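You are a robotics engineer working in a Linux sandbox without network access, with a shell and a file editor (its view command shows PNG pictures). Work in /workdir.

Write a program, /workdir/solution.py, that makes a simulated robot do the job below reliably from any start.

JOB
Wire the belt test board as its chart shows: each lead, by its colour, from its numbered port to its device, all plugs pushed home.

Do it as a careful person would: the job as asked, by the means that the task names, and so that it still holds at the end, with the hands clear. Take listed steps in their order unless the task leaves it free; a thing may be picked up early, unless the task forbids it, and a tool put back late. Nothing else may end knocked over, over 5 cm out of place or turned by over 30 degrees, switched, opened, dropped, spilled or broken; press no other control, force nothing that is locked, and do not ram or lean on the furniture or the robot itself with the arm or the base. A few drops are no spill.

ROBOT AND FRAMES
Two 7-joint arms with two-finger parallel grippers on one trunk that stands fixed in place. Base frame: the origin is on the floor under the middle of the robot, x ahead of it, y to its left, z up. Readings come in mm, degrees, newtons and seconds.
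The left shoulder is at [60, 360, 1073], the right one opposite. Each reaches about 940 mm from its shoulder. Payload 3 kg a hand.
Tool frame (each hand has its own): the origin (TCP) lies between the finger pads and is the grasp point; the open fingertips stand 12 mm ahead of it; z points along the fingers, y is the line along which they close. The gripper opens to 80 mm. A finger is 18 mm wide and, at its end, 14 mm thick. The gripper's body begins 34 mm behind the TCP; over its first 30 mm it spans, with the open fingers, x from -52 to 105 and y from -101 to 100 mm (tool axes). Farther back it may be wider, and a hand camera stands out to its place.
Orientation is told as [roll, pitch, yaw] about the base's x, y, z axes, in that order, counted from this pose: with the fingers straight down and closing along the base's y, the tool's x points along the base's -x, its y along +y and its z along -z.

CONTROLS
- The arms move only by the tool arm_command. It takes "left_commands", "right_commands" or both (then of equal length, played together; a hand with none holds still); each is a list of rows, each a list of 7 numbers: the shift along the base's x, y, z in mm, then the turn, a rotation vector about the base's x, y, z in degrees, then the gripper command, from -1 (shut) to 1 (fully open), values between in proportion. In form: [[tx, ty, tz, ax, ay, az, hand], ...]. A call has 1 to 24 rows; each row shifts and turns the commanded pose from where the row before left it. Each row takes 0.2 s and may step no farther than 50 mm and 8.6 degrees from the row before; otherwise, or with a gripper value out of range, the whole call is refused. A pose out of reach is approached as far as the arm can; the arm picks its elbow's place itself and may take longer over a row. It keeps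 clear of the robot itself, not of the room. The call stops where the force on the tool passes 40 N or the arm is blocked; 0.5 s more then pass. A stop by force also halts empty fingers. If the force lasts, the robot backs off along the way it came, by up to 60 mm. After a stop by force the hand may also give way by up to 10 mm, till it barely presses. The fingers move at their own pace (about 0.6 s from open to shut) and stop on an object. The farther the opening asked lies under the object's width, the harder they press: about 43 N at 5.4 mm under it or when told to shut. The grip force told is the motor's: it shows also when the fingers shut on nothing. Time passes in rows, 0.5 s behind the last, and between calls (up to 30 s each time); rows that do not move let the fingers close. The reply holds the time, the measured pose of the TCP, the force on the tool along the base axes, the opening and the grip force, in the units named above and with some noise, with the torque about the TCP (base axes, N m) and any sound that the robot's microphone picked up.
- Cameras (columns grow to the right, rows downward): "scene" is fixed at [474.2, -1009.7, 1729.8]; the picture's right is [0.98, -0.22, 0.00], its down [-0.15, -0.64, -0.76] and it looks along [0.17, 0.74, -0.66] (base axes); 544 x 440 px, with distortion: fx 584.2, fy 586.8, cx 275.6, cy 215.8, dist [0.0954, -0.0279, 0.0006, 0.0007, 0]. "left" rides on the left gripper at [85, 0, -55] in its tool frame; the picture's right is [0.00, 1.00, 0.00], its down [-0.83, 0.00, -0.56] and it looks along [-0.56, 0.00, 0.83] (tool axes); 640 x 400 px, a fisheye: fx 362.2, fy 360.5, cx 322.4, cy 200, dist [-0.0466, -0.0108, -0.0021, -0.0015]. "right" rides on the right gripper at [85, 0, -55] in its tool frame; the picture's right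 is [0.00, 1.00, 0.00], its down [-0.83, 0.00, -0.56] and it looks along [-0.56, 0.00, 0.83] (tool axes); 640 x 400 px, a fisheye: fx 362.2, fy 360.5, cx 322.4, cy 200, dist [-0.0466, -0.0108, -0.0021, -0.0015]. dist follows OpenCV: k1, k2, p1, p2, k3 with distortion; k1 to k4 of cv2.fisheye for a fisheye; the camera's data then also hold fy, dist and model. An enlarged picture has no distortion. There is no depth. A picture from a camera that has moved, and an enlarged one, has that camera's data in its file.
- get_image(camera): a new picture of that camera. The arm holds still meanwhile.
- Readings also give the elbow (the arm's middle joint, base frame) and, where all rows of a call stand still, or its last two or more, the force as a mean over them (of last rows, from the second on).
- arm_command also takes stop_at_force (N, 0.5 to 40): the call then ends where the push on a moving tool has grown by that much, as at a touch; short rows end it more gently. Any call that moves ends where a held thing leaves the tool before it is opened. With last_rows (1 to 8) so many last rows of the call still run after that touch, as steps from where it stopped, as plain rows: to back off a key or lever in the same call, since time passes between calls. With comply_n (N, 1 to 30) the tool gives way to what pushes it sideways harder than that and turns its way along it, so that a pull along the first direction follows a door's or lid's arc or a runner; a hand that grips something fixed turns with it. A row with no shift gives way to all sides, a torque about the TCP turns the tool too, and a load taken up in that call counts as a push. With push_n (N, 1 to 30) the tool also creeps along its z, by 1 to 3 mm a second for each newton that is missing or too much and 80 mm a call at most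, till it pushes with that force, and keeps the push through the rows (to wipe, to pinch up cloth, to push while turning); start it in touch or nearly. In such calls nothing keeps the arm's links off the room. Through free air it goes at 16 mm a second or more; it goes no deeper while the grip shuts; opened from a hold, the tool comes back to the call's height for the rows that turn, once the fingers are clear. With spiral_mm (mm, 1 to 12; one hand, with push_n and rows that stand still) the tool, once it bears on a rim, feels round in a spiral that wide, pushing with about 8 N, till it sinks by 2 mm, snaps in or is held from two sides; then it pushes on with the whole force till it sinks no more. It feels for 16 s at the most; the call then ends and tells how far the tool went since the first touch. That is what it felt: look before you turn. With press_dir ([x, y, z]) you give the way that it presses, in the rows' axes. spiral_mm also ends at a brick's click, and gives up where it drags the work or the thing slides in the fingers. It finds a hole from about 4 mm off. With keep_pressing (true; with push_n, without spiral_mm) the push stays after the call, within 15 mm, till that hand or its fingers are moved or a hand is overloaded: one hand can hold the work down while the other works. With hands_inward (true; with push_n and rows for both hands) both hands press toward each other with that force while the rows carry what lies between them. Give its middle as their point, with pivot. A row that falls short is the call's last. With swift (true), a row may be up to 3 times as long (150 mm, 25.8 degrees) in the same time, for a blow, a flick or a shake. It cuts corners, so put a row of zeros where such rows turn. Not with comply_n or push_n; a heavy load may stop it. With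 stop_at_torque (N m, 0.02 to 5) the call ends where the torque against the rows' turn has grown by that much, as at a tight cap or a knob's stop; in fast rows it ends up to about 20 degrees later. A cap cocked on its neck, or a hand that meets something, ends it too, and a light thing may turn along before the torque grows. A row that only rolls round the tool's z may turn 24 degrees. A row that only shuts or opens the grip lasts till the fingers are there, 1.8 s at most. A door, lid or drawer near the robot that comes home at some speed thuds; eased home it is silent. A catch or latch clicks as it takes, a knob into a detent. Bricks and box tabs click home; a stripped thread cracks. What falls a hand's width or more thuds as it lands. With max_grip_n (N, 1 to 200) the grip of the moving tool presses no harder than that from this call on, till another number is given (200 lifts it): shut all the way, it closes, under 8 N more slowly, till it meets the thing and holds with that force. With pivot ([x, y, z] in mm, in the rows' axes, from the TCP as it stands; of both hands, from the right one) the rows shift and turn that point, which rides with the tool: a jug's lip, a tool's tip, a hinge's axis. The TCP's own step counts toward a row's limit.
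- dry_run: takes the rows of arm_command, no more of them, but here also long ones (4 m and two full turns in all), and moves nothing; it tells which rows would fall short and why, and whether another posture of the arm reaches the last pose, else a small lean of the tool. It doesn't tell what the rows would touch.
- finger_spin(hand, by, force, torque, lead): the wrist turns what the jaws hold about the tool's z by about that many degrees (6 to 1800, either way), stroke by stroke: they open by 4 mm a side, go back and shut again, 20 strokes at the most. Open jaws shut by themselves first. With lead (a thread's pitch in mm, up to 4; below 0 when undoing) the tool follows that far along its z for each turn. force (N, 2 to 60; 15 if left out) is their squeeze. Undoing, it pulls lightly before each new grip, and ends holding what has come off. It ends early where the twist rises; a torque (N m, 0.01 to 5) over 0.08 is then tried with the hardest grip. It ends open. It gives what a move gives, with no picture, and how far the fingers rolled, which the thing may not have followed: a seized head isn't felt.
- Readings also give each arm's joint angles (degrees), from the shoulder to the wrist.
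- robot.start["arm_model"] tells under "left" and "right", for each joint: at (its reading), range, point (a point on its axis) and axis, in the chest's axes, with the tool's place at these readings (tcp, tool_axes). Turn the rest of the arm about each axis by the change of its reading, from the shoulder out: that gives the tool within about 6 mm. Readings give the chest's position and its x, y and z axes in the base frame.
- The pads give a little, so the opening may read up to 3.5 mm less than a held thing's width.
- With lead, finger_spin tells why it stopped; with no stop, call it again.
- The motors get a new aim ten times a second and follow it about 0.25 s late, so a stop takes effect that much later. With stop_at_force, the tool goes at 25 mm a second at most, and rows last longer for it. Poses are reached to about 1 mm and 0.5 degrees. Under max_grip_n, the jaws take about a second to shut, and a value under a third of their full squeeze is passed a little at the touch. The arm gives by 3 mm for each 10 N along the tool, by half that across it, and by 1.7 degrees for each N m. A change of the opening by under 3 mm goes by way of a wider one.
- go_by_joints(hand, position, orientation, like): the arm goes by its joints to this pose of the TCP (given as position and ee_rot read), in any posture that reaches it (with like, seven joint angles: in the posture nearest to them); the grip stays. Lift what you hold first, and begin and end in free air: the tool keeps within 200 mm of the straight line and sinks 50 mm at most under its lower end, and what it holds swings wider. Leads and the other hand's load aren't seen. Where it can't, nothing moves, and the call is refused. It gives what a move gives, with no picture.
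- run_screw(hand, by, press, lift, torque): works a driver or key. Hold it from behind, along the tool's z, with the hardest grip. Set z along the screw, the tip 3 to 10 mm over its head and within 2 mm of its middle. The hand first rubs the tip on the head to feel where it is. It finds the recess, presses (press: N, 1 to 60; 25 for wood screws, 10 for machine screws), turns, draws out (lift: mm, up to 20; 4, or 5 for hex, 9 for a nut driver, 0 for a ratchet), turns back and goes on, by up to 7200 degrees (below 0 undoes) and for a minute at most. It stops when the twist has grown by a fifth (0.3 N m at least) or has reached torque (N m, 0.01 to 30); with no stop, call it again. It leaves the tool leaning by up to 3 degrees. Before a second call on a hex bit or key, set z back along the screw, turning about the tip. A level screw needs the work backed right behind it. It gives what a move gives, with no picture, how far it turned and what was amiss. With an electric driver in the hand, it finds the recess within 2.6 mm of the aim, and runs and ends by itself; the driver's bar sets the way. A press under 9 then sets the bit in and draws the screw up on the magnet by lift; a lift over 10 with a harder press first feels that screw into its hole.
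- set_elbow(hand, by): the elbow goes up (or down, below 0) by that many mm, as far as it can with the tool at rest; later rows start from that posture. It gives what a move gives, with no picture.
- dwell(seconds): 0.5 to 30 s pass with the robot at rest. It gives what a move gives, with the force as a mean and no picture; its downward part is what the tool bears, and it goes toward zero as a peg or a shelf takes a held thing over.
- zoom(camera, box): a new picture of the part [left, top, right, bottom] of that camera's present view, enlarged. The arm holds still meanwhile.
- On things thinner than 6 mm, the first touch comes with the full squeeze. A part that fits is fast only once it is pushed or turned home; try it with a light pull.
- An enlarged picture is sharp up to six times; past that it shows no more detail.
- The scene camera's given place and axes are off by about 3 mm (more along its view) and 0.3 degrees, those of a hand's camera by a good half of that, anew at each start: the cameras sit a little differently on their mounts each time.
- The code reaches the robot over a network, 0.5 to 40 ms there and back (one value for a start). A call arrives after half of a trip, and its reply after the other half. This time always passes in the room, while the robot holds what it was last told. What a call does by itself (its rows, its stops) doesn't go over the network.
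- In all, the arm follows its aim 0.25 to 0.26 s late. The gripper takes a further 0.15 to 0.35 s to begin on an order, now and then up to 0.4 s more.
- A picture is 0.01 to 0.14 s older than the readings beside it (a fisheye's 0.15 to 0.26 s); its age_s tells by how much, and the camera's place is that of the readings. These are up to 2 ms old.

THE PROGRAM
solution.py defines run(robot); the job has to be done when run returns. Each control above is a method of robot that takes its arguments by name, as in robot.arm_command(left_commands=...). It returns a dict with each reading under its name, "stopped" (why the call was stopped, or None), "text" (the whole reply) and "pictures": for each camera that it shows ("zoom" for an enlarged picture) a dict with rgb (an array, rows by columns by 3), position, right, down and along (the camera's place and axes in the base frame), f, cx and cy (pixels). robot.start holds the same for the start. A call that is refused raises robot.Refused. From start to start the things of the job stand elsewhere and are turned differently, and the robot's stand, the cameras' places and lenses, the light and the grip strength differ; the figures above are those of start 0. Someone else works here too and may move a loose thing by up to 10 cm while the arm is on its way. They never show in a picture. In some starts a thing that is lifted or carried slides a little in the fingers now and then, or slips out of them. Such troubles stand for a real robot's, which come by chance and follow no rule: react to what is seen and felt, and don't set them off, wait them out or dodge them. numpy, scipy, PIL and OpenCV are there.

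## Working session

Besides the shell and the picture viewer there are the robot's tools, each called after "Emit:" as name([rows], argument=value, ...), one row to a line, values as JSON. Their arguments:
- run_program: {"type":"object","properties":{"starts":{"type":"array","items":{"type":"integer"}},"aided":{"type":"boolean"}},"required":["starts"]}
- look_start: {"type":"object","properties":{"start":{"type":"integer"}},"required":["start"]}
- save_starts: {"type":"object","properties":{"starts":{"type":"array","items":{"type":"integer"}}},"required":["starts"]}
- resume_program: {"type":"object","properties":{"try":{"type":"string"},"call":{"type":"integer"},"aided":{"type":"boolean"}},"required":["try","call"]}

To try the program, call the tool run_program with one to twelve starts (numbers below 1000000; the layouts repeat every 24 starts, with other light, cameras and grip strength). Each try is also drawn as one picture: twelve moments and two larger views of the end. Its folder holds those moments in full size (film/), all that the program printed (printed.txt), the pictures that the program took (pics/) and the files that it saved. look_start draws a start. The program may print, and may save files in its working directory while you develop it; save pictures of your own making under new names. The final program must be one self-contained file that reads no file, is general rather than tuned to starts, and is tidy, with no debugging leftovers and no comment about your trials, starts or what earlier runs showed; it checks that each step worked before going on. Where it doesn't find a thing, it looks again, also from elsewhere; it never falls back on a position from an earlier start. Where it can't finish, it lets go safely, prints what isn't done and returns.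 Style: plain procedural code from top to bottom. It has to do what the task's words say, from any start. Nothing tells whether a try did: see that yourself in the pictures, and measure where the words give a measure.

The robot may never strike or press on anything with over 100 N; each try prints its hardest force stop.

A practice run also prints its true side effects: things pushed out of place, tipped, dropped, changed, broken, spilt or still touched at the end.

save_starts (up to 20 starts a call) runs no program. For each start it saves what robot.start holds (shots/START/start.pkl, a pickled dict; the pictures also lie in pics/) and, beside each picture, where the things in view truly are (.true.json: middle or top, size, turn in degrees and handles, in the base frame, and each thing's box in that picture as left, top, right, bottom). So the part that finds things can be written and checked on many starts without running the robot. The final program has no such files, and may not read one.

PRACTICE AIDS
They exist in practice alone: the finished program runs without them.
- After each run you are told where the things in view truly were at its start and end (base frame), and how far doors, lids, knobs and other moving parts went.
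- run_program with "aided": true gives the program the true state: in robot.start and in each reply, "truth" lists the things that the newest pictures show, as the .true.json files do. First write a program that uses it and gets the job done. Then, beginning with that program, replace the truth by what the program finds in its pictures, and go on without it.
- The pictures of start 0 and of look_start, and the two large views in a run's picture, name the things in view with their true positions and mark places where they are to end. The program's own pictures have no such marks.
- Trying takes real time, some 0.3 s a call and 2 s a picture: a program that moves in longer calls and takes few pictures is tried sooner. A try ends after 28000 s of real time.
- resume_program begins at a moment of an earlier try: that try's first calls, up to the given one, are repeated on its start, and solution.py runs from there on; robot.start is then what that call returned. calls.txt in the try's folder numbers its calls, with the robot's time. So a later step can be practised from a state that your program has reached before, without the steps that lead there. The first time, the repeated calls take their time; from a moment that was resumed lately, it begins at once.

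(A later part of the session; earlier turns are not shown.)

View /workdir/v/a.png

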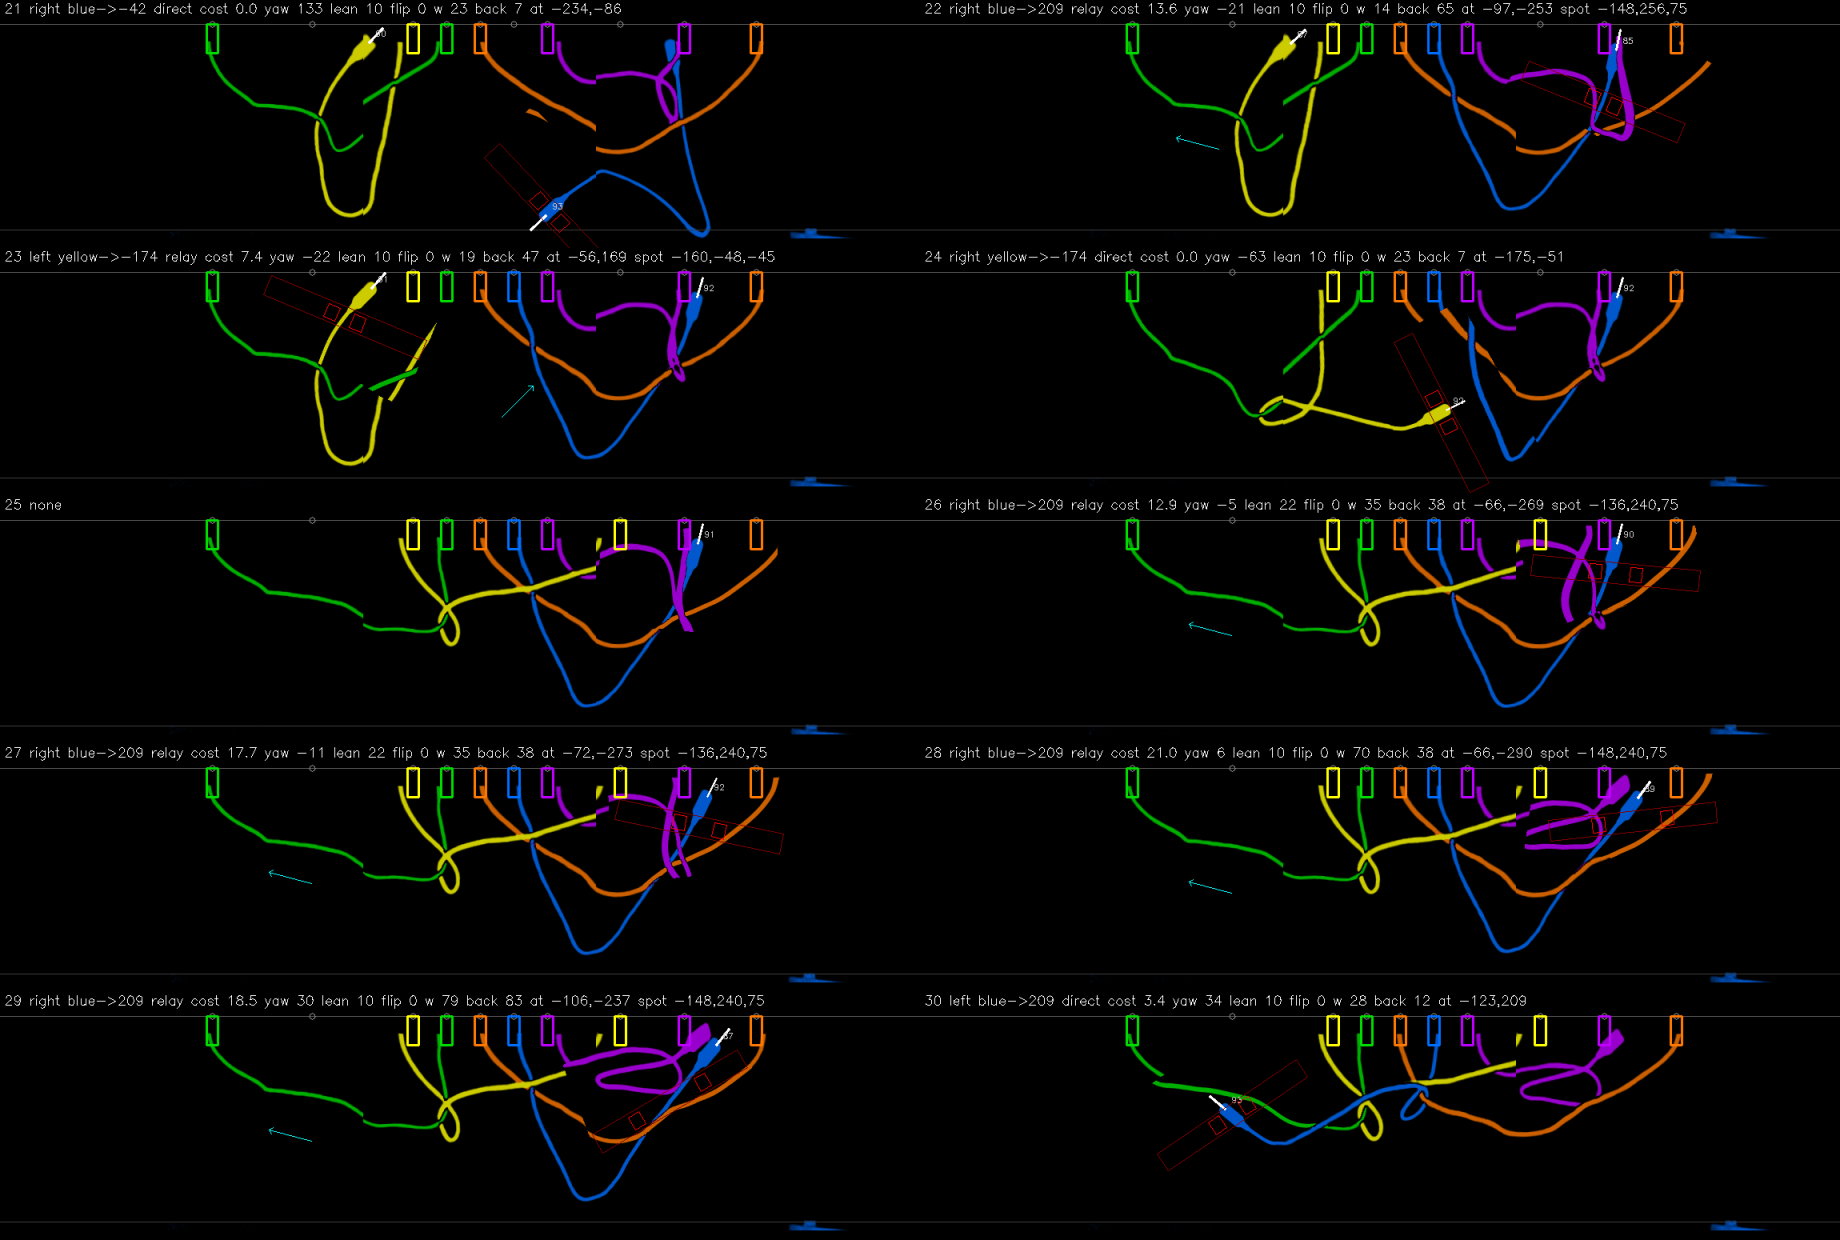

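View /workdir/v/b.png

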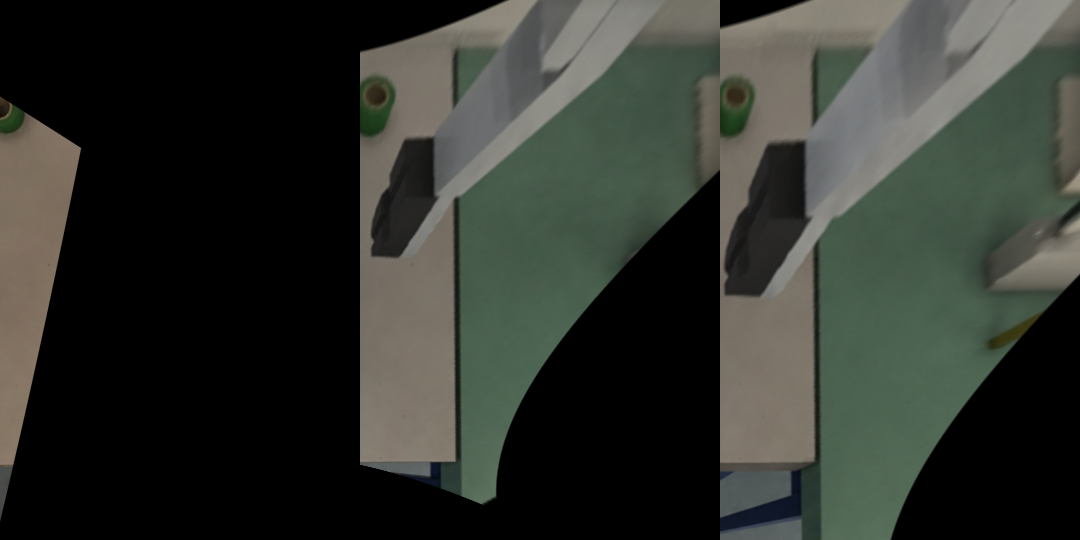

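```bash
cd /workdir && ls && wc -l src/* && cat build.sh mk.sh dbg.py lg.py pl.py && cat src/a_base.py
```

```text
__pycache__
build.sh
dbg.py
dev.py
lay.py
lg.py
m1.py
m2.py
m3.py
m4.py
m5.py
mk.sh
mont.py
pics
pl.py
runs
sheet.py
shots
sol.py
solution.py
src
start0
t1.py
t2.py
t3.py
t4.py
t5.py
t6.py
t7.py
v
  231 src/a_base.py
   67 src/b_board.py
  175 src/c_calib.py
  167 src/d_survey.py
  201 src/e_plan.py
  181 src/f_handle.py
   45 src/g_run.py
 1067 total
#!/bin/bash
cd /workdir; cat src/*.py > sol.py
#!/bin/bash
cd /workdir; ./build.sh; (echo "import sys; sys.path.insert(0,'/workdir')"; cat sol.py) > solution.py
"""Development only: logging and plan pictures."""
import numpy as np, cv2, pickle, time, sys
N=[0]; T0=time.time()
COL={'orange':(0,120,255),'yellow':(0,255,255),'green':(0,220,0),'blue':(255,110,0),'purple':(255,0,190)}
def px(p): return (int(round((600-p[1]))),int(round((30-p[0]))))
def draw(job,masks,plugs,g,spot):
    import sol as S
    im=np.zeros((310,1200,3),np.float32)
    for c,m in masks.items(): im[31:31+m.shape[0]]+=m[::-1,::-1,None]*np.array(COL[c])*.8
    im=im.clip(0,255).astype(np.uint8)
    cv2.line(im,(0,30),(1200,30),(90,90,90)); cv2.line(im,(0,287),(1200,287),(60,60,60))
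    for s in job.sockets: cv2.circle(im,px((0,s.y)),4,(150,150,150))
    for c,ys in job.plugged.items():
        for y in ys: cv2.rectangle(im,px((0,y+7)),px((-36,y-7)),COL[c],2)
    for p in plugs:
        if p.seen: cv2.line(im,px(p.place),px(p.place+25*S.heading(p.yaw)),(255,255,255),2)
        else: cv2.circle(im,px(p.place),8,(255,255,255))
        cv2.putText(im,'%d'%(p.score*100),px(p.place+[8,-8,0]),0,.33,(200,200,200))
    t='none'
    if g is not None:
        for sd in (1,-1):
            q=S.spread(g.place,g.yaw,np.array([-9,9,9,-9.]),sd*(g.width/2+np.array([0,0,15.5,15.5])))
            cv2.polylines(im,[np.array([px(a) for a in q])],True,(0,0,255),1)
        q=S.spread(g.place,g.yaw,np.array([-13,13,13,-13.]),np.array([-105,-105,105,105.]))
        cv2.polylines(im,[np.array([px(a) for a in q])],True,(0,0,130),1)
        t='%s %s->%d %s cost %.1f yaw %d lean %d flip %d w %d back %d at %d,%d'%(g.hand,g.plug.colour,g.socket,'direct' if g.direct else 'relay',g.cost,g.yaw,g.lean,g.flip,g.width,g.back,g.place[0],g.place[1])
    if spot:
        cv2.arrowedLine(im,px(spot[0]-30*S.heading(spot[1])),px(spot[0]+25*S.heading(spot[1])),(255,255,0),1); t+=' spot %d,%d,%d'%(spot[0][0],spot[0][1],spot[1])
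    cv2.putText(im,'%d %s'%(N[0],t),(5,16),0,.55,(255,255,255))
    return im,t
def DEBUG(*a,plan=None,spot=None,held=None):
    a=list(a)
    if plan:
        job,masks,plugs,g=plan
        if a[0]=='plan': N[0]+=1
        im,t=draw(job,masks,plugs,g,spot); cv2.imwrite('%s%02d.png'%(a[0],N[0]),im)
        a+=[N[0],'t=%.0f'%job.reading['t'],'real %.0f'%(time.time()-T0),t]
        pickle.dump(({k:v for k,v in vars(job).items() if k not in('robot','reading')},{c:(m*255).astype(np.uint8) for c,m in masks.items()}),open('%s%02d.pkl'%(a[0],N[0]),'wb'))
    if held:
        pic,pixels,depth=held; im=pic.rgb[...,::-1].copy()
        for p in pixels[np.abs(depth)<.25]: cv2.circle(im,(int(p[0]),int(p[1])),1,(255,255,255),-1)
        cv2.imwrite('held%02d.png'%N[0],im[::-1,::-1][:,100:540])
    with open('log.txt','a') as f: print(*a,file=f)
    if a[0]=='end': print(*a)
import sys,re
for l in open(sys.argv[1]+'/log.txt'):
    l=re.sub(r'\s+',' ',l.strip())
    if l.startswith('carry True') or l.startswith('chart') or l.startswith('eased'): continue
    l=re.sub(r'stopped in row (\d+) \(\w+ hand\): (the force on the tool changed|it sank and bears).*?(True|False)?$',r'S\1 \3',l); l=re.sub(r'real \d+ ','',l); l=l.replace(' None','').replace('the push on the tool','push')
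    print(('\n' if l.startswith('plan') else ' ;')+l[:110],end='')
print()
import sys,glob,cv2,numpy as np,os
d=sys.argv[1]; a=int(sys.argv[2]); b=int(sys.argv[3])
ims=[]
for k in range(a,b+1):
    f=f'{d}/closer{k:02d}.png'
    if not os.path.exists(f) or len(sys.argv)>4: f=f'{d}/plan{k:02d}.png'
    if os.path.exists(f): ims.append(cv2.resize(cv2.imread(f)[:,:1150],None,fx=.8,fy=.8,interpolation=cv2.INTER_AREA))
if len(ims)%2: ims.append(ims[0]*0)
cv2.imwrite('v/a.png',np.vstack([np.hstack(ims[i:i+2]) for i in range(0,len(ims),2)]))
"""Wires the belt test board as its chart shows.

The program finds the board, calibrates the hand cameras on its sockets and reads the chart.
From then on it works in the board frame: origin on the bench under the middle port, x into the
board, y to the left, z up. Lengths are in mm, angles in degrees.
"""
from itertools import product
from types import SimpleNamespace as Record

import cv2
import numpy as np
from scipy import ndimage, optimize
from scipy.spatial.transform import Rotation

HANDS = ("left", "right")
SIDE = {"left": 1, "right": -1}
OTHER = {"left": "right", "right": "left"}
SHOULDER = np.array([60.0, 360.0, 1073.0])
ARM_LENGTH = 700.0
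WRIST_RANGE = (-195.0, 112.0)
SETTLE = 5

# The leads' colours, as hue and saturation.
SHADES = {"orange": (21, 0.76), "yellow": (51, 0.77), "green": (135, 0.58), "blue": (221, 0.69),
          "purple": (266, 0.50)}
COLOURS = tuple(SHADES)

# The board.
PORTS = 5
PORT_PITCH = 42.0
SOCKET_Z = 52.0
HOLE_RADIUS = 4.4
LABEL_Z = (12.5, 32.5)
FACE_STEP = 0.5
BOX_HEIGHT = 90.0
BENCH_DEPTH = 257
BENCH_SIDE = 600

# A plug, by distance from its middle toward its tip.
PLUG_RADIUS = 7.5
PLUG_TIP = 25.5
PIN_LENGTH = 11.0
PLUG_OUTLINE = ((3.7, 7.5), (-21.5, 7.5), (-25.5, 4.9), (-25.6, 4.1), (-35.5, 3.0))
CABLE_RADIUS = 2.2
CABLE_LENGTH = 450.0

# Handling.
GRIP_AT = -7.0
LEAN = 10.0
CARRY_Z = 115.0
PUSH_FORCE = 20.0
RELAY_COST = 5.0
NO_WAY = 1000.0
MOST_TURNS = 30


from dbg import DEBUG


class GiveUp(Exception):
    """The job can't go on."""


# ---------------------------------------------------------------- geometry

def unit(v):
    return v / np.linalg.norm(v, axis=-1, keepdims=True)


def wrap(angle):
    return (angle + 180.0) % 360.0 - 180.0


def heading(yaw):
    """The level unit vector at that angle."""
    a = np.radians(yaw)
    return np.stack([np.cos(a), np.sin(a), np.zeros_like(a)], -1)


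def turn_z(yaw):
    return Rotation.from_euler("z", yaw, degrees=True).as_matrix()


def tool_axes(yaw, lean, roll=0.0):
    """The tool's axes as columns. The hand faces along yaw and leans back by lean."""
    turn = Rotation.from_euler("xyz", [roll, -lean, yaw], degrees=True)
    return turn.as_matrix() @ np.diag([-1.0, 1.0, -1.0])


def project(pic, points):
    """Pixels of points in a hand camera's picture."""
    q = (np.asarray(points, float) - pic.position) @ pic.axes.T
    if pic.dist is None:
        scale = 1.0 / np.maximum(q[..., 2], 1e-3)
    else:
        r = np.hypot(q[..., 0], q[..., 1]) + 1e-9
        t = np.arctan2(r, q[..., 2])
        scale = t * np.polyval([*pic.dist[::-1], 1.0], np.minimum(t, 1.1) ** 2) / r
    return q[..., :2] * scale[..., None] * pic.focal + pic.centre


def rays(pic, pixels):
    """Unit lines of sight through pixels."""
    xy = (np.asarray(pixels, float) - pic.centre) / pic.focal
    r = np.linalg.norm(xy, axis=-1, keepdims=True) + 1e-9
    t = np.arctan(r)
    if pic.dist is not None:
        for _ in range(20):
            t = r / np.polyval([*pic.dist[::-1], 1.0], np.minimum(t, 1.1) ** 2)
    return np.concatenate([xy / r * np.sin(t), np.cos(t)], -1) @ pic.axes


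def sample(image, pixels):
    """The image's values at a 2D array of pixels; zero outside it."""
    uv = np.clip(pixels, -9999, 9999).astype(np.float32)
    return cv2.remap(image, uv[..., 0], uv[..., 1], cv2.INTER_LINEAR)


def face_points(ys, zs):
    """A grid of points on the board's front plane, a row for each z."""
    y, z = np.meshgrid(ys, zs)
    return np.stack([np.zeros_like(y), y, z], -1)


def likeness(a, b):
    """The correlation of two arrays."""
    a, b = a - a.mean(), b - b.mean()
    return float((a * b).sum() / (np.linalg.norm(a) * np.linalg.norm(b) + 1e-9))


# ---------------------------------------------------------------- arms and cameras

def new_job(robot):
    """All that the program knows. Until the board is found, its frame is the base frame."""
    return Record(robot=robot, reading=robot.start, origin=np.zeros(3), board_yaw=0.0, wiring=None,
                  grip={hand: 1.0 for hand in HANDS}, mount={hand: np.zeros(6) for hand in HANDS}, white={},
                  plugged={colour: [] for colour in COLOURS}, misses=[], relays=[], last_colour=None)


def to_board(job, point):
    return (np.asarray(point, float) - job.origin) @ turn_z(job.board_yaw)


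def bearing(job, hand, place):
    """The direction of a place from the hand's shoulder, and its level distance."""
    away = (place - to_board(job, SHOULDER * [1, SIDE[hand], 1]))[..., :2]
    return np.degrees(np.arctan2(away[..., 1], away[..., 0])), np.linalg.norm(away, axis=-1)


def pose(job, hand):
    """The hand's place and its (yaw, lean, roll); the yaw is counted on past half a turn with the wrist."""
    place = to_board(job, job.reading[hand + "_position"])
    roll, pitch, yaw = job.reading[hand + "_ee_rot"]
    wound = SIDE[hand] * job.reading[hand + "_joint angles"][6] + bearing(job, hand, place)[0]
    return place, np.array([wound + wrap(yaw - job.board_yaw - wound), -pitch, roll])


def force(job, hand):
    return np.array(job.reading[hand + "_force"]) @ turn_z(job.board_yaw)


def gap(job, hand):
    return job.reading[hand + "_finger_gap"]


def play(job, hand, steps, **options):
    """Plays steps (shift and turn, board axes). Returns whether they ran to their end."""
    to_base = turn_z(job.board_yaw)
    rows = [[*map(float, to_base @ s[:3]), *map(float, to_base @ s[3:]), job.grip[hand]]
            for s in np.asarray(steps, float)]
    for first in range(0, len(rows), 24):
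        job.reading = job.robot.arm_command(**{hand + "_commands": rows[first:first + 24]}, **options)
        if job.reading["stopped"]:
            return False
    return True


def steps_through(job, hand, waypoints, step):
    """Steps from the hand's pose through waypoints (place, yaw, lean)."""
    place, angles = pose(job, hand)
    steps = []
    for target, yaw, lean in waypoints:
        shift, turn = target - place, np.array([yaw, lean, 0.0]) - angles
        count = int(max(1, np.ceil(np.linalg.norm(shift) / step),
                        np.ceil(np.abs(turn).sum() / min(8.0, 3.0 + step / 7))))
        for i in range(count):
            change = tool_axes(*(angles + turn * (i + 1) / count)) @ tool_axes(*(angles + turn * i / count)).T
            steps.append([*(shift / count), *Rotation.from_matrix(change).as_rotvec(degrees=True)])
        place, angles = place + shift, angles + turn
    return steps


def move(job, hand, waypoints, step=45.0, rest=0, **options):
    """Goes through waypoints, then stands still for rest rows. Returns whether it got there."""
    return play(job, hand, steps_through(job, hand, waypoints, step) + [np.zeros(6)] * rest, **options)


def trim(job, hand, place, yaw, lean, within=0.35):
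    """Takes out what a move has left of its error."""
    for _ in range(4):
        now, angles = pose(job, hand)
        if np.linalg.norm(place - now) < within and np.abs(angles - [yaw, lean, 0]).max() < 0.35:
            break
        if not move(job, hand, [(place, yaw, lean)], step=10.0):
            return False
    return True


def placed(job, shot, mount):
    """A picture from the robot with its camera in the board frame, corrected by mount."""
    axes = np.array([shot["right"], shot["down"], shot["along"]], float) @ turn_z(job.board_yaw)
    return Record(rgb=shot["rgb"], grey=shot.get("grey"), position=to_board(job, shot["position"]) + mount[:3] @ axes,
                  axes=Rotation.from_rotvec(mount[3:], degrees=True).as_matrix() @ axes,
                  focal=np.array([shot["f"], shot.get("fy", shot["f"])]),
                  centre=np.array([shot["cx"], shot["cy"]]),
                  dist=shot["dist"] if shot.get("model") == "fisheye" else None)


def shoot(job, hand, box=None):
    """A new picture as the robot gives it, enlarged if a box is named."""
    if box is None:
        shot = job.robot.get_image(camera=hand)["pictures"][hand]
    else:
        shot = job.robot.zoom(camera=hand, box=[int(b) for b in box])["pictures"]["zoom"]
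    return dict(shot, hand=hand, grey=shot["rgb"].astype(np.float32).mean(-1))


def look(job, hand, box=None):
    return placed(job, shoot(job, hand, box), job.mount[hand])
```

```bash
cd /workdir && cat src/b_board.py src/c_calib.py
```

```text
# ---------------------------------------------------------------- finding the board

def dark_spots(grey):
    """Middles of small, round, solid dark spots."""
    smooth = cv2.GaussianBlur(grey, (0, 0), 0.8)
    around = cv2.morphologyEx(smooth, cv2.MORPH_CLOSE, np.ones((21, 21), np.uint8))
    count, labels, stats, middles = cv2.connectedComponentsWithStats((smooth < 0.62 * around).astype(np.uint8))
    width, height, area = stats[:, 2], stats[:, 3], stats[:, 4]
    good = (area >= 8) & (area < 420) & (area > 0.6 * width * height)
    good &= np.maximum(width, height) < 2.5 * np.minimum(width, height)
    return middles[good]


def find_ports(pic):
    """The middle port's place and the board's yaw, from the row of holes over number labels."""
    spots = dark_spots(pic.grey)
    lines = rays(pic, spots)
    level = lines / np.maximum(-lines[:, 2:], 1e-3)
    offsets = (PORTS // 2 - np.arange(PORTS)) * PORT_PITCH
    grid = face_points(np.arange(-100.0, 101), np.arange(-42.0, 14))
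    aside = np.abs(grid[..., 1, None] - offsets).min(-1)
    height = grid[..., 2] + SOCKET_Z
    pattern = 0.5 * ((aside < 10) & (height > LABEL_Z[0]) & (height < LABEL_Z[1]))
    pattern -= np.hypot(aside, grid[..., 2]) < HOLE_RADIUS
    best, best_score = None, 0.45
    for first in level:
        for last in level:
            span = first - last
            if span[1] <= 1.5 * abs(span[0]):
                continue
            drop = np.ptp(offsets) / np.linalg.norm(span)
            if not 40 < drop < 450:
                continue
            middle = pic.position + drop * (first + last) / 2
            holes = project(pic, middle + offsets[:, None] * unit(span))
            if np.linalg.norm(holes[:, None] - spots, axis=-1).min(1).max() > 2.0:
                continue
            yaw = np.degrees(np.arctan2(-span[0], span[1]))
            score = likeness(pattern, sample(pic.grey, project(pic, middle + grid @ turn_z(yaw).T)))
            if score > best_score:
                best, best_score = (middle, yaw), score
    return best


def locate_board(job):
    """Looks for the junction box from one place after another and takes up the board frame."""
    for hand, place, lean in (("left", (600, 30, 950), 25), ("right", (600, -30, 950), 25),
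                              ("left", (600, 160, 980), 25), ("right", (600, -160, 980), 25),
                              ("left", (520, 60, 1020), 20), ("right", (520, -60, 1020), 20)):
        move(job, hand, [(np.array(place, float), 0.0, lean)], rest=2)
        found = find_ports(look(job, hand))
        if found:
            job.origin, job.board_yaw = found[0] - [0, 0, SOCKET_Z], found[1]
            return hand
        park(job, hand)
    raise GiveUp("the junction box wasn't found")


def park(job, hand):
    """Takes the hand up and out of the other one's way."""
    rest = to_board(job, [480.0, 380.0 * SIDE[hand], 1000.0])
    place, (yaw, lean, _) = pose(job, hand)
    if np.linalg.norm(place - rest) > 30:
        above = np.array([place[0], place[1], max(place[2], rest[2] - 110)])
        move(job, hand, [(above, yaw, lean), (rest, 0.0, 0.0)])


# ---------------------------------------------------------------- sockets and calibration

def find_holes(pic, ys, zs):
    """Socket holes in a part of the board's front plane, as (y, z, pixels to the mm)."""
    pixels = project(pic, face_points(ys, zs))
    face = np.log(sample(pic.grey, pixels) + 6.0)
    r = np.hypot(*np.mgrid[-14:15, -14:15]) * FACE_STEP
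    ring = np.exp(-((r - HOLE_RADIUS - 0.7) / 0.7) ** 2)
    disc = np.exp(-((r - HOLE_RADIUS + 1.3) / 0.9) ** 2)
    score = cv2.filter2D(face, -1, ring / ring.sum() - disc / disc.sum())
    sharpness = np.minimum(*(np.linalg.norm(np.gradient(pixels, axis=a), axis=-1) for a in (0, 1))) / FACE_STEP
    peaks = (score == ndimage.maximum_filter(score, 31)) & (score > 0.15) & (sharpness > 0.6)
    peaks &= ((pixels > 12) & (pixels < np.array(pic.grey.shape[::-1]) - 12)).all(-1)
    holes = []
    for i, j in np.argwhere(peaks[14:-14, 14:-14]) + 14:
        patch = face[i - 14:i + 15, j - 14:j + 15][r < HOLE_RADIUS + 1.2]
        if likeness(patch, patch[::-1]) > 0.8:
            dy, dz = (FACE_STEP * (a - c) / (2 * (a - 2 * b + c))
                      for a, b, c in (score[i, j - 1:j + 2], score[i - 1:i + 2, j]))
            holes.append((ys[j] + dy, zs[i] + dz, sharpness[i, j]))
    return holes


def adjust(job, shots):
    """Fits the board frame, the sockets and the cameras' mounts to all holes seen in the shots."""
    seen = []
    for index, shot in enumerate(shots):
        pic = placed(job, shot, job.mount[shot["hand"]])
        for y, z, sharpness in find_holes(pic, np.arange(-480.0, 480, FACE_STEP),
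                                          SOCKET_Z + np.arange(-14.0, 14, FACE_STEP)):
            seen.append((y, index, project(pic, [0.0, y, z]), sharpness))
    seen.sort(key=lambda sight: sight[0])
    if len(seen) < 4 * PORTS:
        raise GiveUp("the sockets weren't seen well enough")
    which = np.cumsum(np.diff([sight[0] for sight in seen], prepend=seen[0][0]) > 6)
    guess = ndimage.median([sight[0] for sight in seen], which, np.unique(which))
    ports = np.round(guess / PORT_PITCH) * PORT_PITCH
    is_port = (np.abs(guess) < PORTS / 2 * PORT_PITCH) & (np.abs(guess - ports) < 6)

    def misses(x):
        ys = np.where(is_port, ports, guess + x[16:])
        points = face_points(ys, [SOCKET_Z])[0] @ turn_z(x[15]).T + x[12:15]
        pics = [placed(job, shot, x[:6] if shot["hand"] == "left" else x[6:12]) for shot in shots]
        pixels = [project(pics[index], points[k]) - pixel for (_, index, pixel, _), k in zip(seen, which)]
        return np.concatenate([np.ravel(pixels) / 0.35, x[:12] / np.tile(np.repeat([1.5, 0.2], 3), 2), x[12:] / 30])

    x = optimize.least_squares(misses, np.zeros(16 + len(guess)), loss="soft_l1", f_scale=2.0).x
    job.mount = {"left": x[:6], "right": x[6:12]}
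    job.origin = job.origin + turn_z(job.board_yaw) @ x[12:15]
    job.board_yaw += x[15]
    job.sockets = []
    for k, y in enumerate(np.where(is_port, ports, guess + x[16:])):
        sights = sorted((sight for sight, own in zip(seen, which) if own == k), key=lambda sight: -sight[3])
        grid = face_points(y - np.arange(-44.0, 44), np.arange(LABEL_Z[1] + 2, LABEL_Z[0] - 2, -1))
        pics = [placed(job, shots[sight[1]], job.mount[shots[sight[1]]["hand"]]) for sight in sights[:2]]
        job.sockets.append(Record(y=y, is_port=is_port[k], labels=[sample(p.grey, project(p, grid)) for p in pics]))


def bench_colour(pic):
    """The colour in which the camera shows the bare bench."""
    x, y = np.meshgrid(np.arange(-150.0, -30, 3), pic.position[1] + np.arange(-90.0, 90, 3))
    colour = np.median(sample(pic.rgb, project(pic, np.stack([x, y, 0 * x], -1))), axis=(0, 1))
    return (colour / colour.mean()).astype(np.float32)


def hue_masks(pic, white):
    """For each lead colour, how well the pixels show it, from 0 to 1."""
    hue, saturation, value = cv2.split(cv2.cvtColor(pic.rgb.astype(np.float32) / white, cv2.COLOR_RGB2HSV))
    lit = np.clip((value - 10) / 8, 0, 1)
    return {colour: lit * np.clip((17 - np.abs(wrap(hue - own))) / 4, 0, 1)
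            * np.clip((saturation / full - 0.35) / 0.4, 0, 1) for colour, (own, full) in SHADES.items()}


# ---------------------------------------------------------------- the chart

def colour_bars(mask):
    """The left and right ends of the longest level bars in a mask."""
    count, labels, stats, _ = cv2.connectedComponentsWithStats((mask > 0.5).astype(np.uint8))
    bars = []
    for label in 1 + np.argsort(-stats[1:, 2])[:3]:
        left, _, width, height, area = stats[label]
        if width > 50 and width > 3 * height and area > 0.25 * width * height:
            rows, columns = np.nonzero(labels == label)
            line = np.polyfit(columns, rows, 1)
            bars.append(np.array([[x, np.polyval(line, x)] for x in (left, left + width - 1)]))
    return bars


def lettering(cell):
    """The part of a chart's cell that its lettering fills, without the frame."""
    ink = (cell < 0.72 * np.percentile(cell, 80)).astype(np.uint8)
    _, _, stats, middles = cv2.connectedComponentsWithStats(ink)
    left, top, width, height, area = stats.T
    letters = (height > 0.22 * len(cell)) & (height < 0.68 * len(cell)) & (area > 0.22 * width * height)
    letters &= (width > 3) & (np.abs(middles[:, 1] - len(cell) / 2) < 0.15 * len(cell))
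    if not letters.any():
        return None
    return cell[top[letters].min() - 2:(top + height)[letters].max() + 2,
                max(left[letters].min() - 2, 0):(left + width)[letters].max() + 2]


def chart_rows(pic, white):
    """For each colour, the lettering to the left and to the right of its bar on the chart."""
    upright = Record(rgb=pic.rgb[::-1, ::-1])
    grey = np.ascontiguousarray(pic.grey[::-1, ::-1])
    masks = hue_masks(upright, white)
    layout = np.array([[x, 60.0 * row] for row in range(len(COLOURS)) for x in (0.0, 240.0)])
    for bars in product(*(colour_bars(masks[colour]) for colour in COLOURS)):
        order = np.argsort([bar[:, 1].mean() for bar in bars])
        ends = np.concatenate([bars[k] for k in order])
        warp = cv2.findHomography(layout, ends)[0]
        if warp is None or np.abs(cv2.perspectiveTransform(layout[None], warp)[0] - ends).max() > 4:
            continue
        rows = {}
        for row, k in enumerate(order):
            cells = [np.stack(np.meshgrid(np.arange(*span), 60.0 * row + np.arange(-28, 28)), -1)
                     for span in ((-64.0, -8), (246.0, 398))]
            rows[COLOURS[k]] = [lettering(sample(grey, cv2.perspectiveTransform(cell, warp))) for cell in cells]
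        if all(text is not None for pair in rows.values() for text in pair):
            return rows
    return None


def label_match(text, socket):
    """How well lettering from the chart fits the label under a socket."""
    best = -1.0
    for height, stretch in product(range(11, 19), np.geomspace(0.8, 1.25, 9)):
        width = int(round(height * stretch * text.shape[1] / text.shape[0]))
        scaled = cv2.resize(text, (width, height), interpolation=cv2.INTER_AREA)
        for label in socket.labels:
            first = (label.shape[1] - width) // 2 - 3
            if first >= 0:
                fits = cv2.matchTemplate(label[:, first:first + width + 6], scaled, cv2.TM_CCOEFF_NORMED)
                best = max(best, fits.max())
    return best


def match_chart(job, rows):
    """Each colour's port and device, or None where the labels don't clearly answer to the chart."""
    wiring = {colour: [] for colour in COLOURS}
    for column, is_port in enumerate((True, False)):
        sockets = [socket for socket in job.sockets if socket.is_port == is_port]
        if len(sockets) < len(COLOURS):
            return None
        scores = np.array([[label_match(rows[colour][column], socket) for socket in sockets] for colour in COLOURS])
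        for row, k in zip(*optimize.linear_sum_assignment(-scores)):
            if scores[row, k] < max(0.55, scores[row].max()):
                return None
            wiring[COLOURS[row]].append(sockets[k].y)
        DEBUG("chart scores", scores.max(1).round(2), np.sort(scores, 1)[:, -2].round(2))
    return wiring


def study_board(job):
    """Calibrates on the sockets and reads the chart, from further places while anything is unclear."""
    shots, charts = [], []
    for shift, rise in ((0, 0), (-50, 25), (60, 50)):
        for hand in HANDS:
            side = SIDE[hand]
            park(job, OTHER[hand])
            for x, y, z, yaw, lean in ((-95, 280, 160, 0, 28), (-100, 330, 115, -15, 15), (-85, 200, 115, -35, 10),
                                       (-85, 130, 115, 35, 10), (-80, 40, 115, 0, 20), (-140, 70, 190, 0, 20)):
                move(job, hand, [(np.array([x, side * (y + shift), z + rise], float), side * yaw, lean)], rest=SETTLE)
                shots.append(shoot(job, hand))
            job.white[hand] = bench_colour(placed(job, shots[-1], job.mount[hand]))
            move(job, hand, [(np.array([-95.0, side * (30 + 1.6 * shift), 360 + rise]), 0.0, 28.0)], rest=2)
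            charts.append(chart_rows(look(job, hand, (120, 0, 520, 400)), job.white[hand]))
        adjust(job, shots)
        for rows in filter(None, charts):
            job.wiring = match_chart(job, rows)
            if job.wiring:
                return
    raise GiveUp("the chart couldn't be matched to the board's labels")
```

```bash
cd /workdir && cat src/d_survey.py
```

```text
# ---------------------------------------------------------------- seeing the leads

# The bench in front of the board is mapped on a grid of points 1 mm apart.
MAP = np.mgrid[-BENCH_DEPTH - 10:0, -BENCH_SIDE:BENCH_SIDE, 0:1][..., 0].transpose(1, 2, 0).astype(float)


def cell(points):
    """The map's row and column at points; beyond the map, those of its rim."""
    return (np.clip(np.rint(points[..., 0] + BENCH_DEPTH + 10), 0, BENCH_DEPTH + 9).astype(int),
            np.clip(np.rint(points[..., 1] + BENCH_SIDE), 0, 2 * BENCH_SIDE - 1).astype(int))


def spread(places, yaws, ahead, aside):
    """For each place and yaw, the points that lie so far ahead of it and to its left."""
    yaws = np.asarray(yaws, float)[..., None]
    return (np.asarray(places)[..., None, :] + heading(yaws) * np.asarray(ahead)[..., None]
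            + heading(yaws + 90) * np.asarray(aside)[..., None])


def patch(ahead, aside):
    """All pairs of the two ranges, as two flat arrays."""
    return [grid.ravel() for grid in np.meshgrid(ahead, aside)]


def plug_radius(along):
    return np.interp(along, *np.transpose(PLUG_OUTLINE[::-1]))


def paint(job, masks, hand, pic, part):
    """Brings a part of the leads' maps up to date from a picture."""
    pixels = project(pic, MAP + [0, 0, 6.0])
    part = part & ((pixels > 2) & (pixels < np.array(pic.grey.shape[::-1]) - 3)).all(-1)
    for colour, mask in hue_masks(pic, job.white[hand]).items():
        for y in job.plugged[colour]:
            ends = face_points([y - 10, y + 10], SOCKET_Z + np.array([-10.0, 10])).reshape(-1, 3)
            outline = project(pic, np.concatenate([ends, ends - [48, 0, 0]])).astype(np.int32)
            cv2.fillConvexPoly(mask, cv2.convexHull(outline), 0)
        masks[colour][part] = sample(mask, pixels)[part]
        masks[colour][-6:] = 0


def find_plugs(masks, colour, count):
    """Up to count loose plugs of a colour, the clearest first."""
    own = cv2.GaussianBlur(masks[colour], (0, 0), 0.8)
    others = np.max([masks[other] for other in COLOURS if other != colour], 0)
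    along, aside = patch(np.arange(-38.0, 12, 1.5), np.arange(-12.0, 12.1, 1.5))
    depth = np.minimum(plug_radius(along) + 0.5 - np.abs(aside), PLUG_OUTLINE[0][0] + 1.0 - along)
    weight = np.clip(depth / 2.5, -1, 1) * (depth > -6)
    along, aside, weight = along[weight != 0], aside[weight != 0], weight[weight != 0]

    def score(places, yaws):
        at = cell(spread(places, yaws, along, aside))
        hidden = others[at] * (weight > 0)
        return ((2 * own[at] - 1 + 1.4 * hidden) * weight).sum(-1) / np.abs(weight).sum()

    thickness = cv2.distanceTransform((own > 0.5).astype(np.uint8), cv2.DIST_L2, 5)
    found = []
    while thickness.max() > 4.2 and len(found) < 12:
        row, column = np.unravel_index(thickness.argmax(), thickness.shape)
        middle = MAP[row, column]
        cv2.circle(thickness, (int(column), int(row)), 14, 0, -1)
        yaws = np.arange(-180.0, 180, 8)
        tries = spread(np.tile(middle, (len(yaws), 1)), yaws, *patch(np.arange(-2.0, 21, 2), [-2.0, 0, 2]))
        scores = score(tries, yaws[:, None])
        k, j = np.unravel_index(scores.argmax(), scores.shape)
        yaws = yaws[k] + np.arange(-9.0, 10, 1.5)
        tries = spread(np.tile(tries[k, j], (len(yaws), 1)), yaws, *patch(np.arange(-2.0, 3), np.arange(-2.1, 2.2, 0.7)))
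        scores = score(tries, yaws[:, None])
        k, j = np.unravel_index(scores.argmax(), scores.shape)
        found.append(Record(colour=colour, place=tries[k, j], yaw=yaws[k], score=scores[k, j], seen=True))
    plugs = []
    for plug in sorted(found, key=lambda plug: -plug.score):
        body = plug.place - 9 * heading(plug.yaw)
        if plug.score > 0.6 and all(np.linalg.norm(body - (p.place - 9 * heading(p.yaw))) > 12 for p in plugs):
            plugs.append(plug)
    return plugs[:count]


def cable_distance(masks, colour, start):
    """A map of the distance along a lead from start; it bridges places where something covers the lead."""
    own = (masks[colour] > 0.4).astype(np.uint8)
    covered = (np.max(list(masks.values()), 0) > 0.2) & (cv2.dilate(own, np.ones((17, 17), np.uint8)) > 0)
    way = cv2.dilate(own | covered, np.ones((5, 5), np.uint8))
    rows, columns = np.nonzero(own)
    distance = np.full(own.shape, np.inf)
    if len(rows):
        nearest = np.argmin(np.hypot(rows - cell(start)[0], columns - cell(start)[1]))
        reached = np.zeros_like(own)
        reached[rows[nearest], columns[nearest]] = 1
        shapes = [cv2.getStructuringElement(shape, (3, 3)) for shape in (cv2.MORPH_CROSS, cv2.MORPH_RECT)]
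        steps = np.zeros(own.shape, np.uint16)
        for step in range(int(CABLE_LENGTH) + 60):
            steps += reached
            reached = cv2.dilate(reached, shapes[step % 2]) & way
        distance = np.where((steps > 0) & (own > 0), steps.max() - steps.astype(float), np.inf)
    return distance


def loose_plugs(job, masks):
    """The plugs that are still to be plugged in. For one that isn't seen, its cable's last visible end stands in."""
    plugs = []
    for colour in COLOURS:
        count = 2 - len(job.plugged[colour])
        found = find_plugs(masks, colour, count) if count else []
        if len(found) < count and (masks[colour] > 0.5).sum() > 200:
            known = [plug.place for plug in found] + [np.array([-50.0, y, 0]) for y in job.plugged[colour]]
            distance = cable_distance(masks, colour, (known + [np.array([-150.0, 0, 0])])[0])
            end = np.unravel_index(np.where(np.isfinite(distance), distance, -1).argmax(), distance.shape)
            found.append(Record(colour=colour, place=MAP[end], yaw=0.0, score=0.0, seen=False))
        plugs += found
    return plugs


def survey(job, first, shift=0.0):
    """Maps the leads from above. The first hand looks at the middle and its side, the other at its own."""
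    y = MAP[..., 1]
    masks = {colour: np.zeros(y.shape, np.float32) for colour in COLOURS}
    park(job, OTHER[first])
    pics = []
    for hand, aside in ((first, 0.0), (first, 290.0), (OTHER[first], 290.0)):
        aside = SIDE[hand] * aside + shift
        travel(job, hand, np.array([-170.0, aside, 235]), 0.0, -7.0, rest=2)
        pics.append(look(job, hand))
        paint(job, masks, hand, pics[-1], SIDE[hand] * (y - shift) > 145 if len(pics) > 1 else np.isfinite(y))
    return masks


def plug_shade(pic, pixels, middle, axis):
    """How much of each pixel a plug's coloured part would fill."""
    along = np.unique([*np.arange(-35.5, 3.7, 2.0), *np.transpose(PLUG_OUTLINE)[0]])
    lines, offset = rays(pic, pixels), pic.position - middle
    reach = (along - offset @ axis) / (lines @ axis)[:, None]
    off_axis = offset + reach[..., None] * lines[:, None] - along[:, None] * axis
    depth = (plug_radius(along) - np.linalg.norm(off_axis, axis=-1)).max(1)
    return depth


def held_plug(job, hand, colour):
    """Where the plug is that the hand holds toward the board: its tip's place and its axis, or None."""
    place, (yaw, _, _) = pose(job, hand)
    pic = look(job, hand, (215, 190, 425, 400))
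    mask = cv2.GaussianBlur(hue_masks(pic, job.white[hand])[colour], (0, 0), 2.0)
    pixels = np.stack(patch(np.arange(120, 520, 6), np.arange(3, 640, 6)), -1)
    shown = mask[pixels[:, 1], pixels[:, 0]]
    expected = place + [-GRIP_AT, 0, PLUG_RADIUS - grasp_height(LEAN)]

    def plug(x):
        return expected + x[:3], tool_axes(yaw + x[4], x[3]) @ [-1.0, 0, 0]

    def misses(x, softness, near):
        fill = 0.5 + 0.5 * np.tanh(plug_shade(pic, pixels[near], *plug(x)) / softness)
        return np.concatenate([fill - shown[near], x / [12, 2, 6, 12, 3]])

    x = np.zeros(5)
    for softness, band in ((1.5, 9.0), (0.7, 3.0), (0.35, 1.5)):
        near = np.abs(plug_shade(pic, pixels, *plug(x))) < band
        x = optimize.least_squares(misses, x, args=(softness, near), loss="soft_l1", f_scale=0.3,
                                   diff_step=None, xtol=1e-3, ftol=1e-4).x
    depth = plug_shade(pic, pixels, *plug(x))
    inside, outside = shown[depth > 0.7].mean(), shown[(depth < -0.7) & (depth > -2.5)].mean()
    DEBUG("held", x.round(2), round(inside, 2), round(outside, 2), held=(pic, pixels, depth))
    if not inside - outside > 0.7:
        return None
    middle, axis = plug(x)
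    return middle + PLUG_TIP * axis, axis
```

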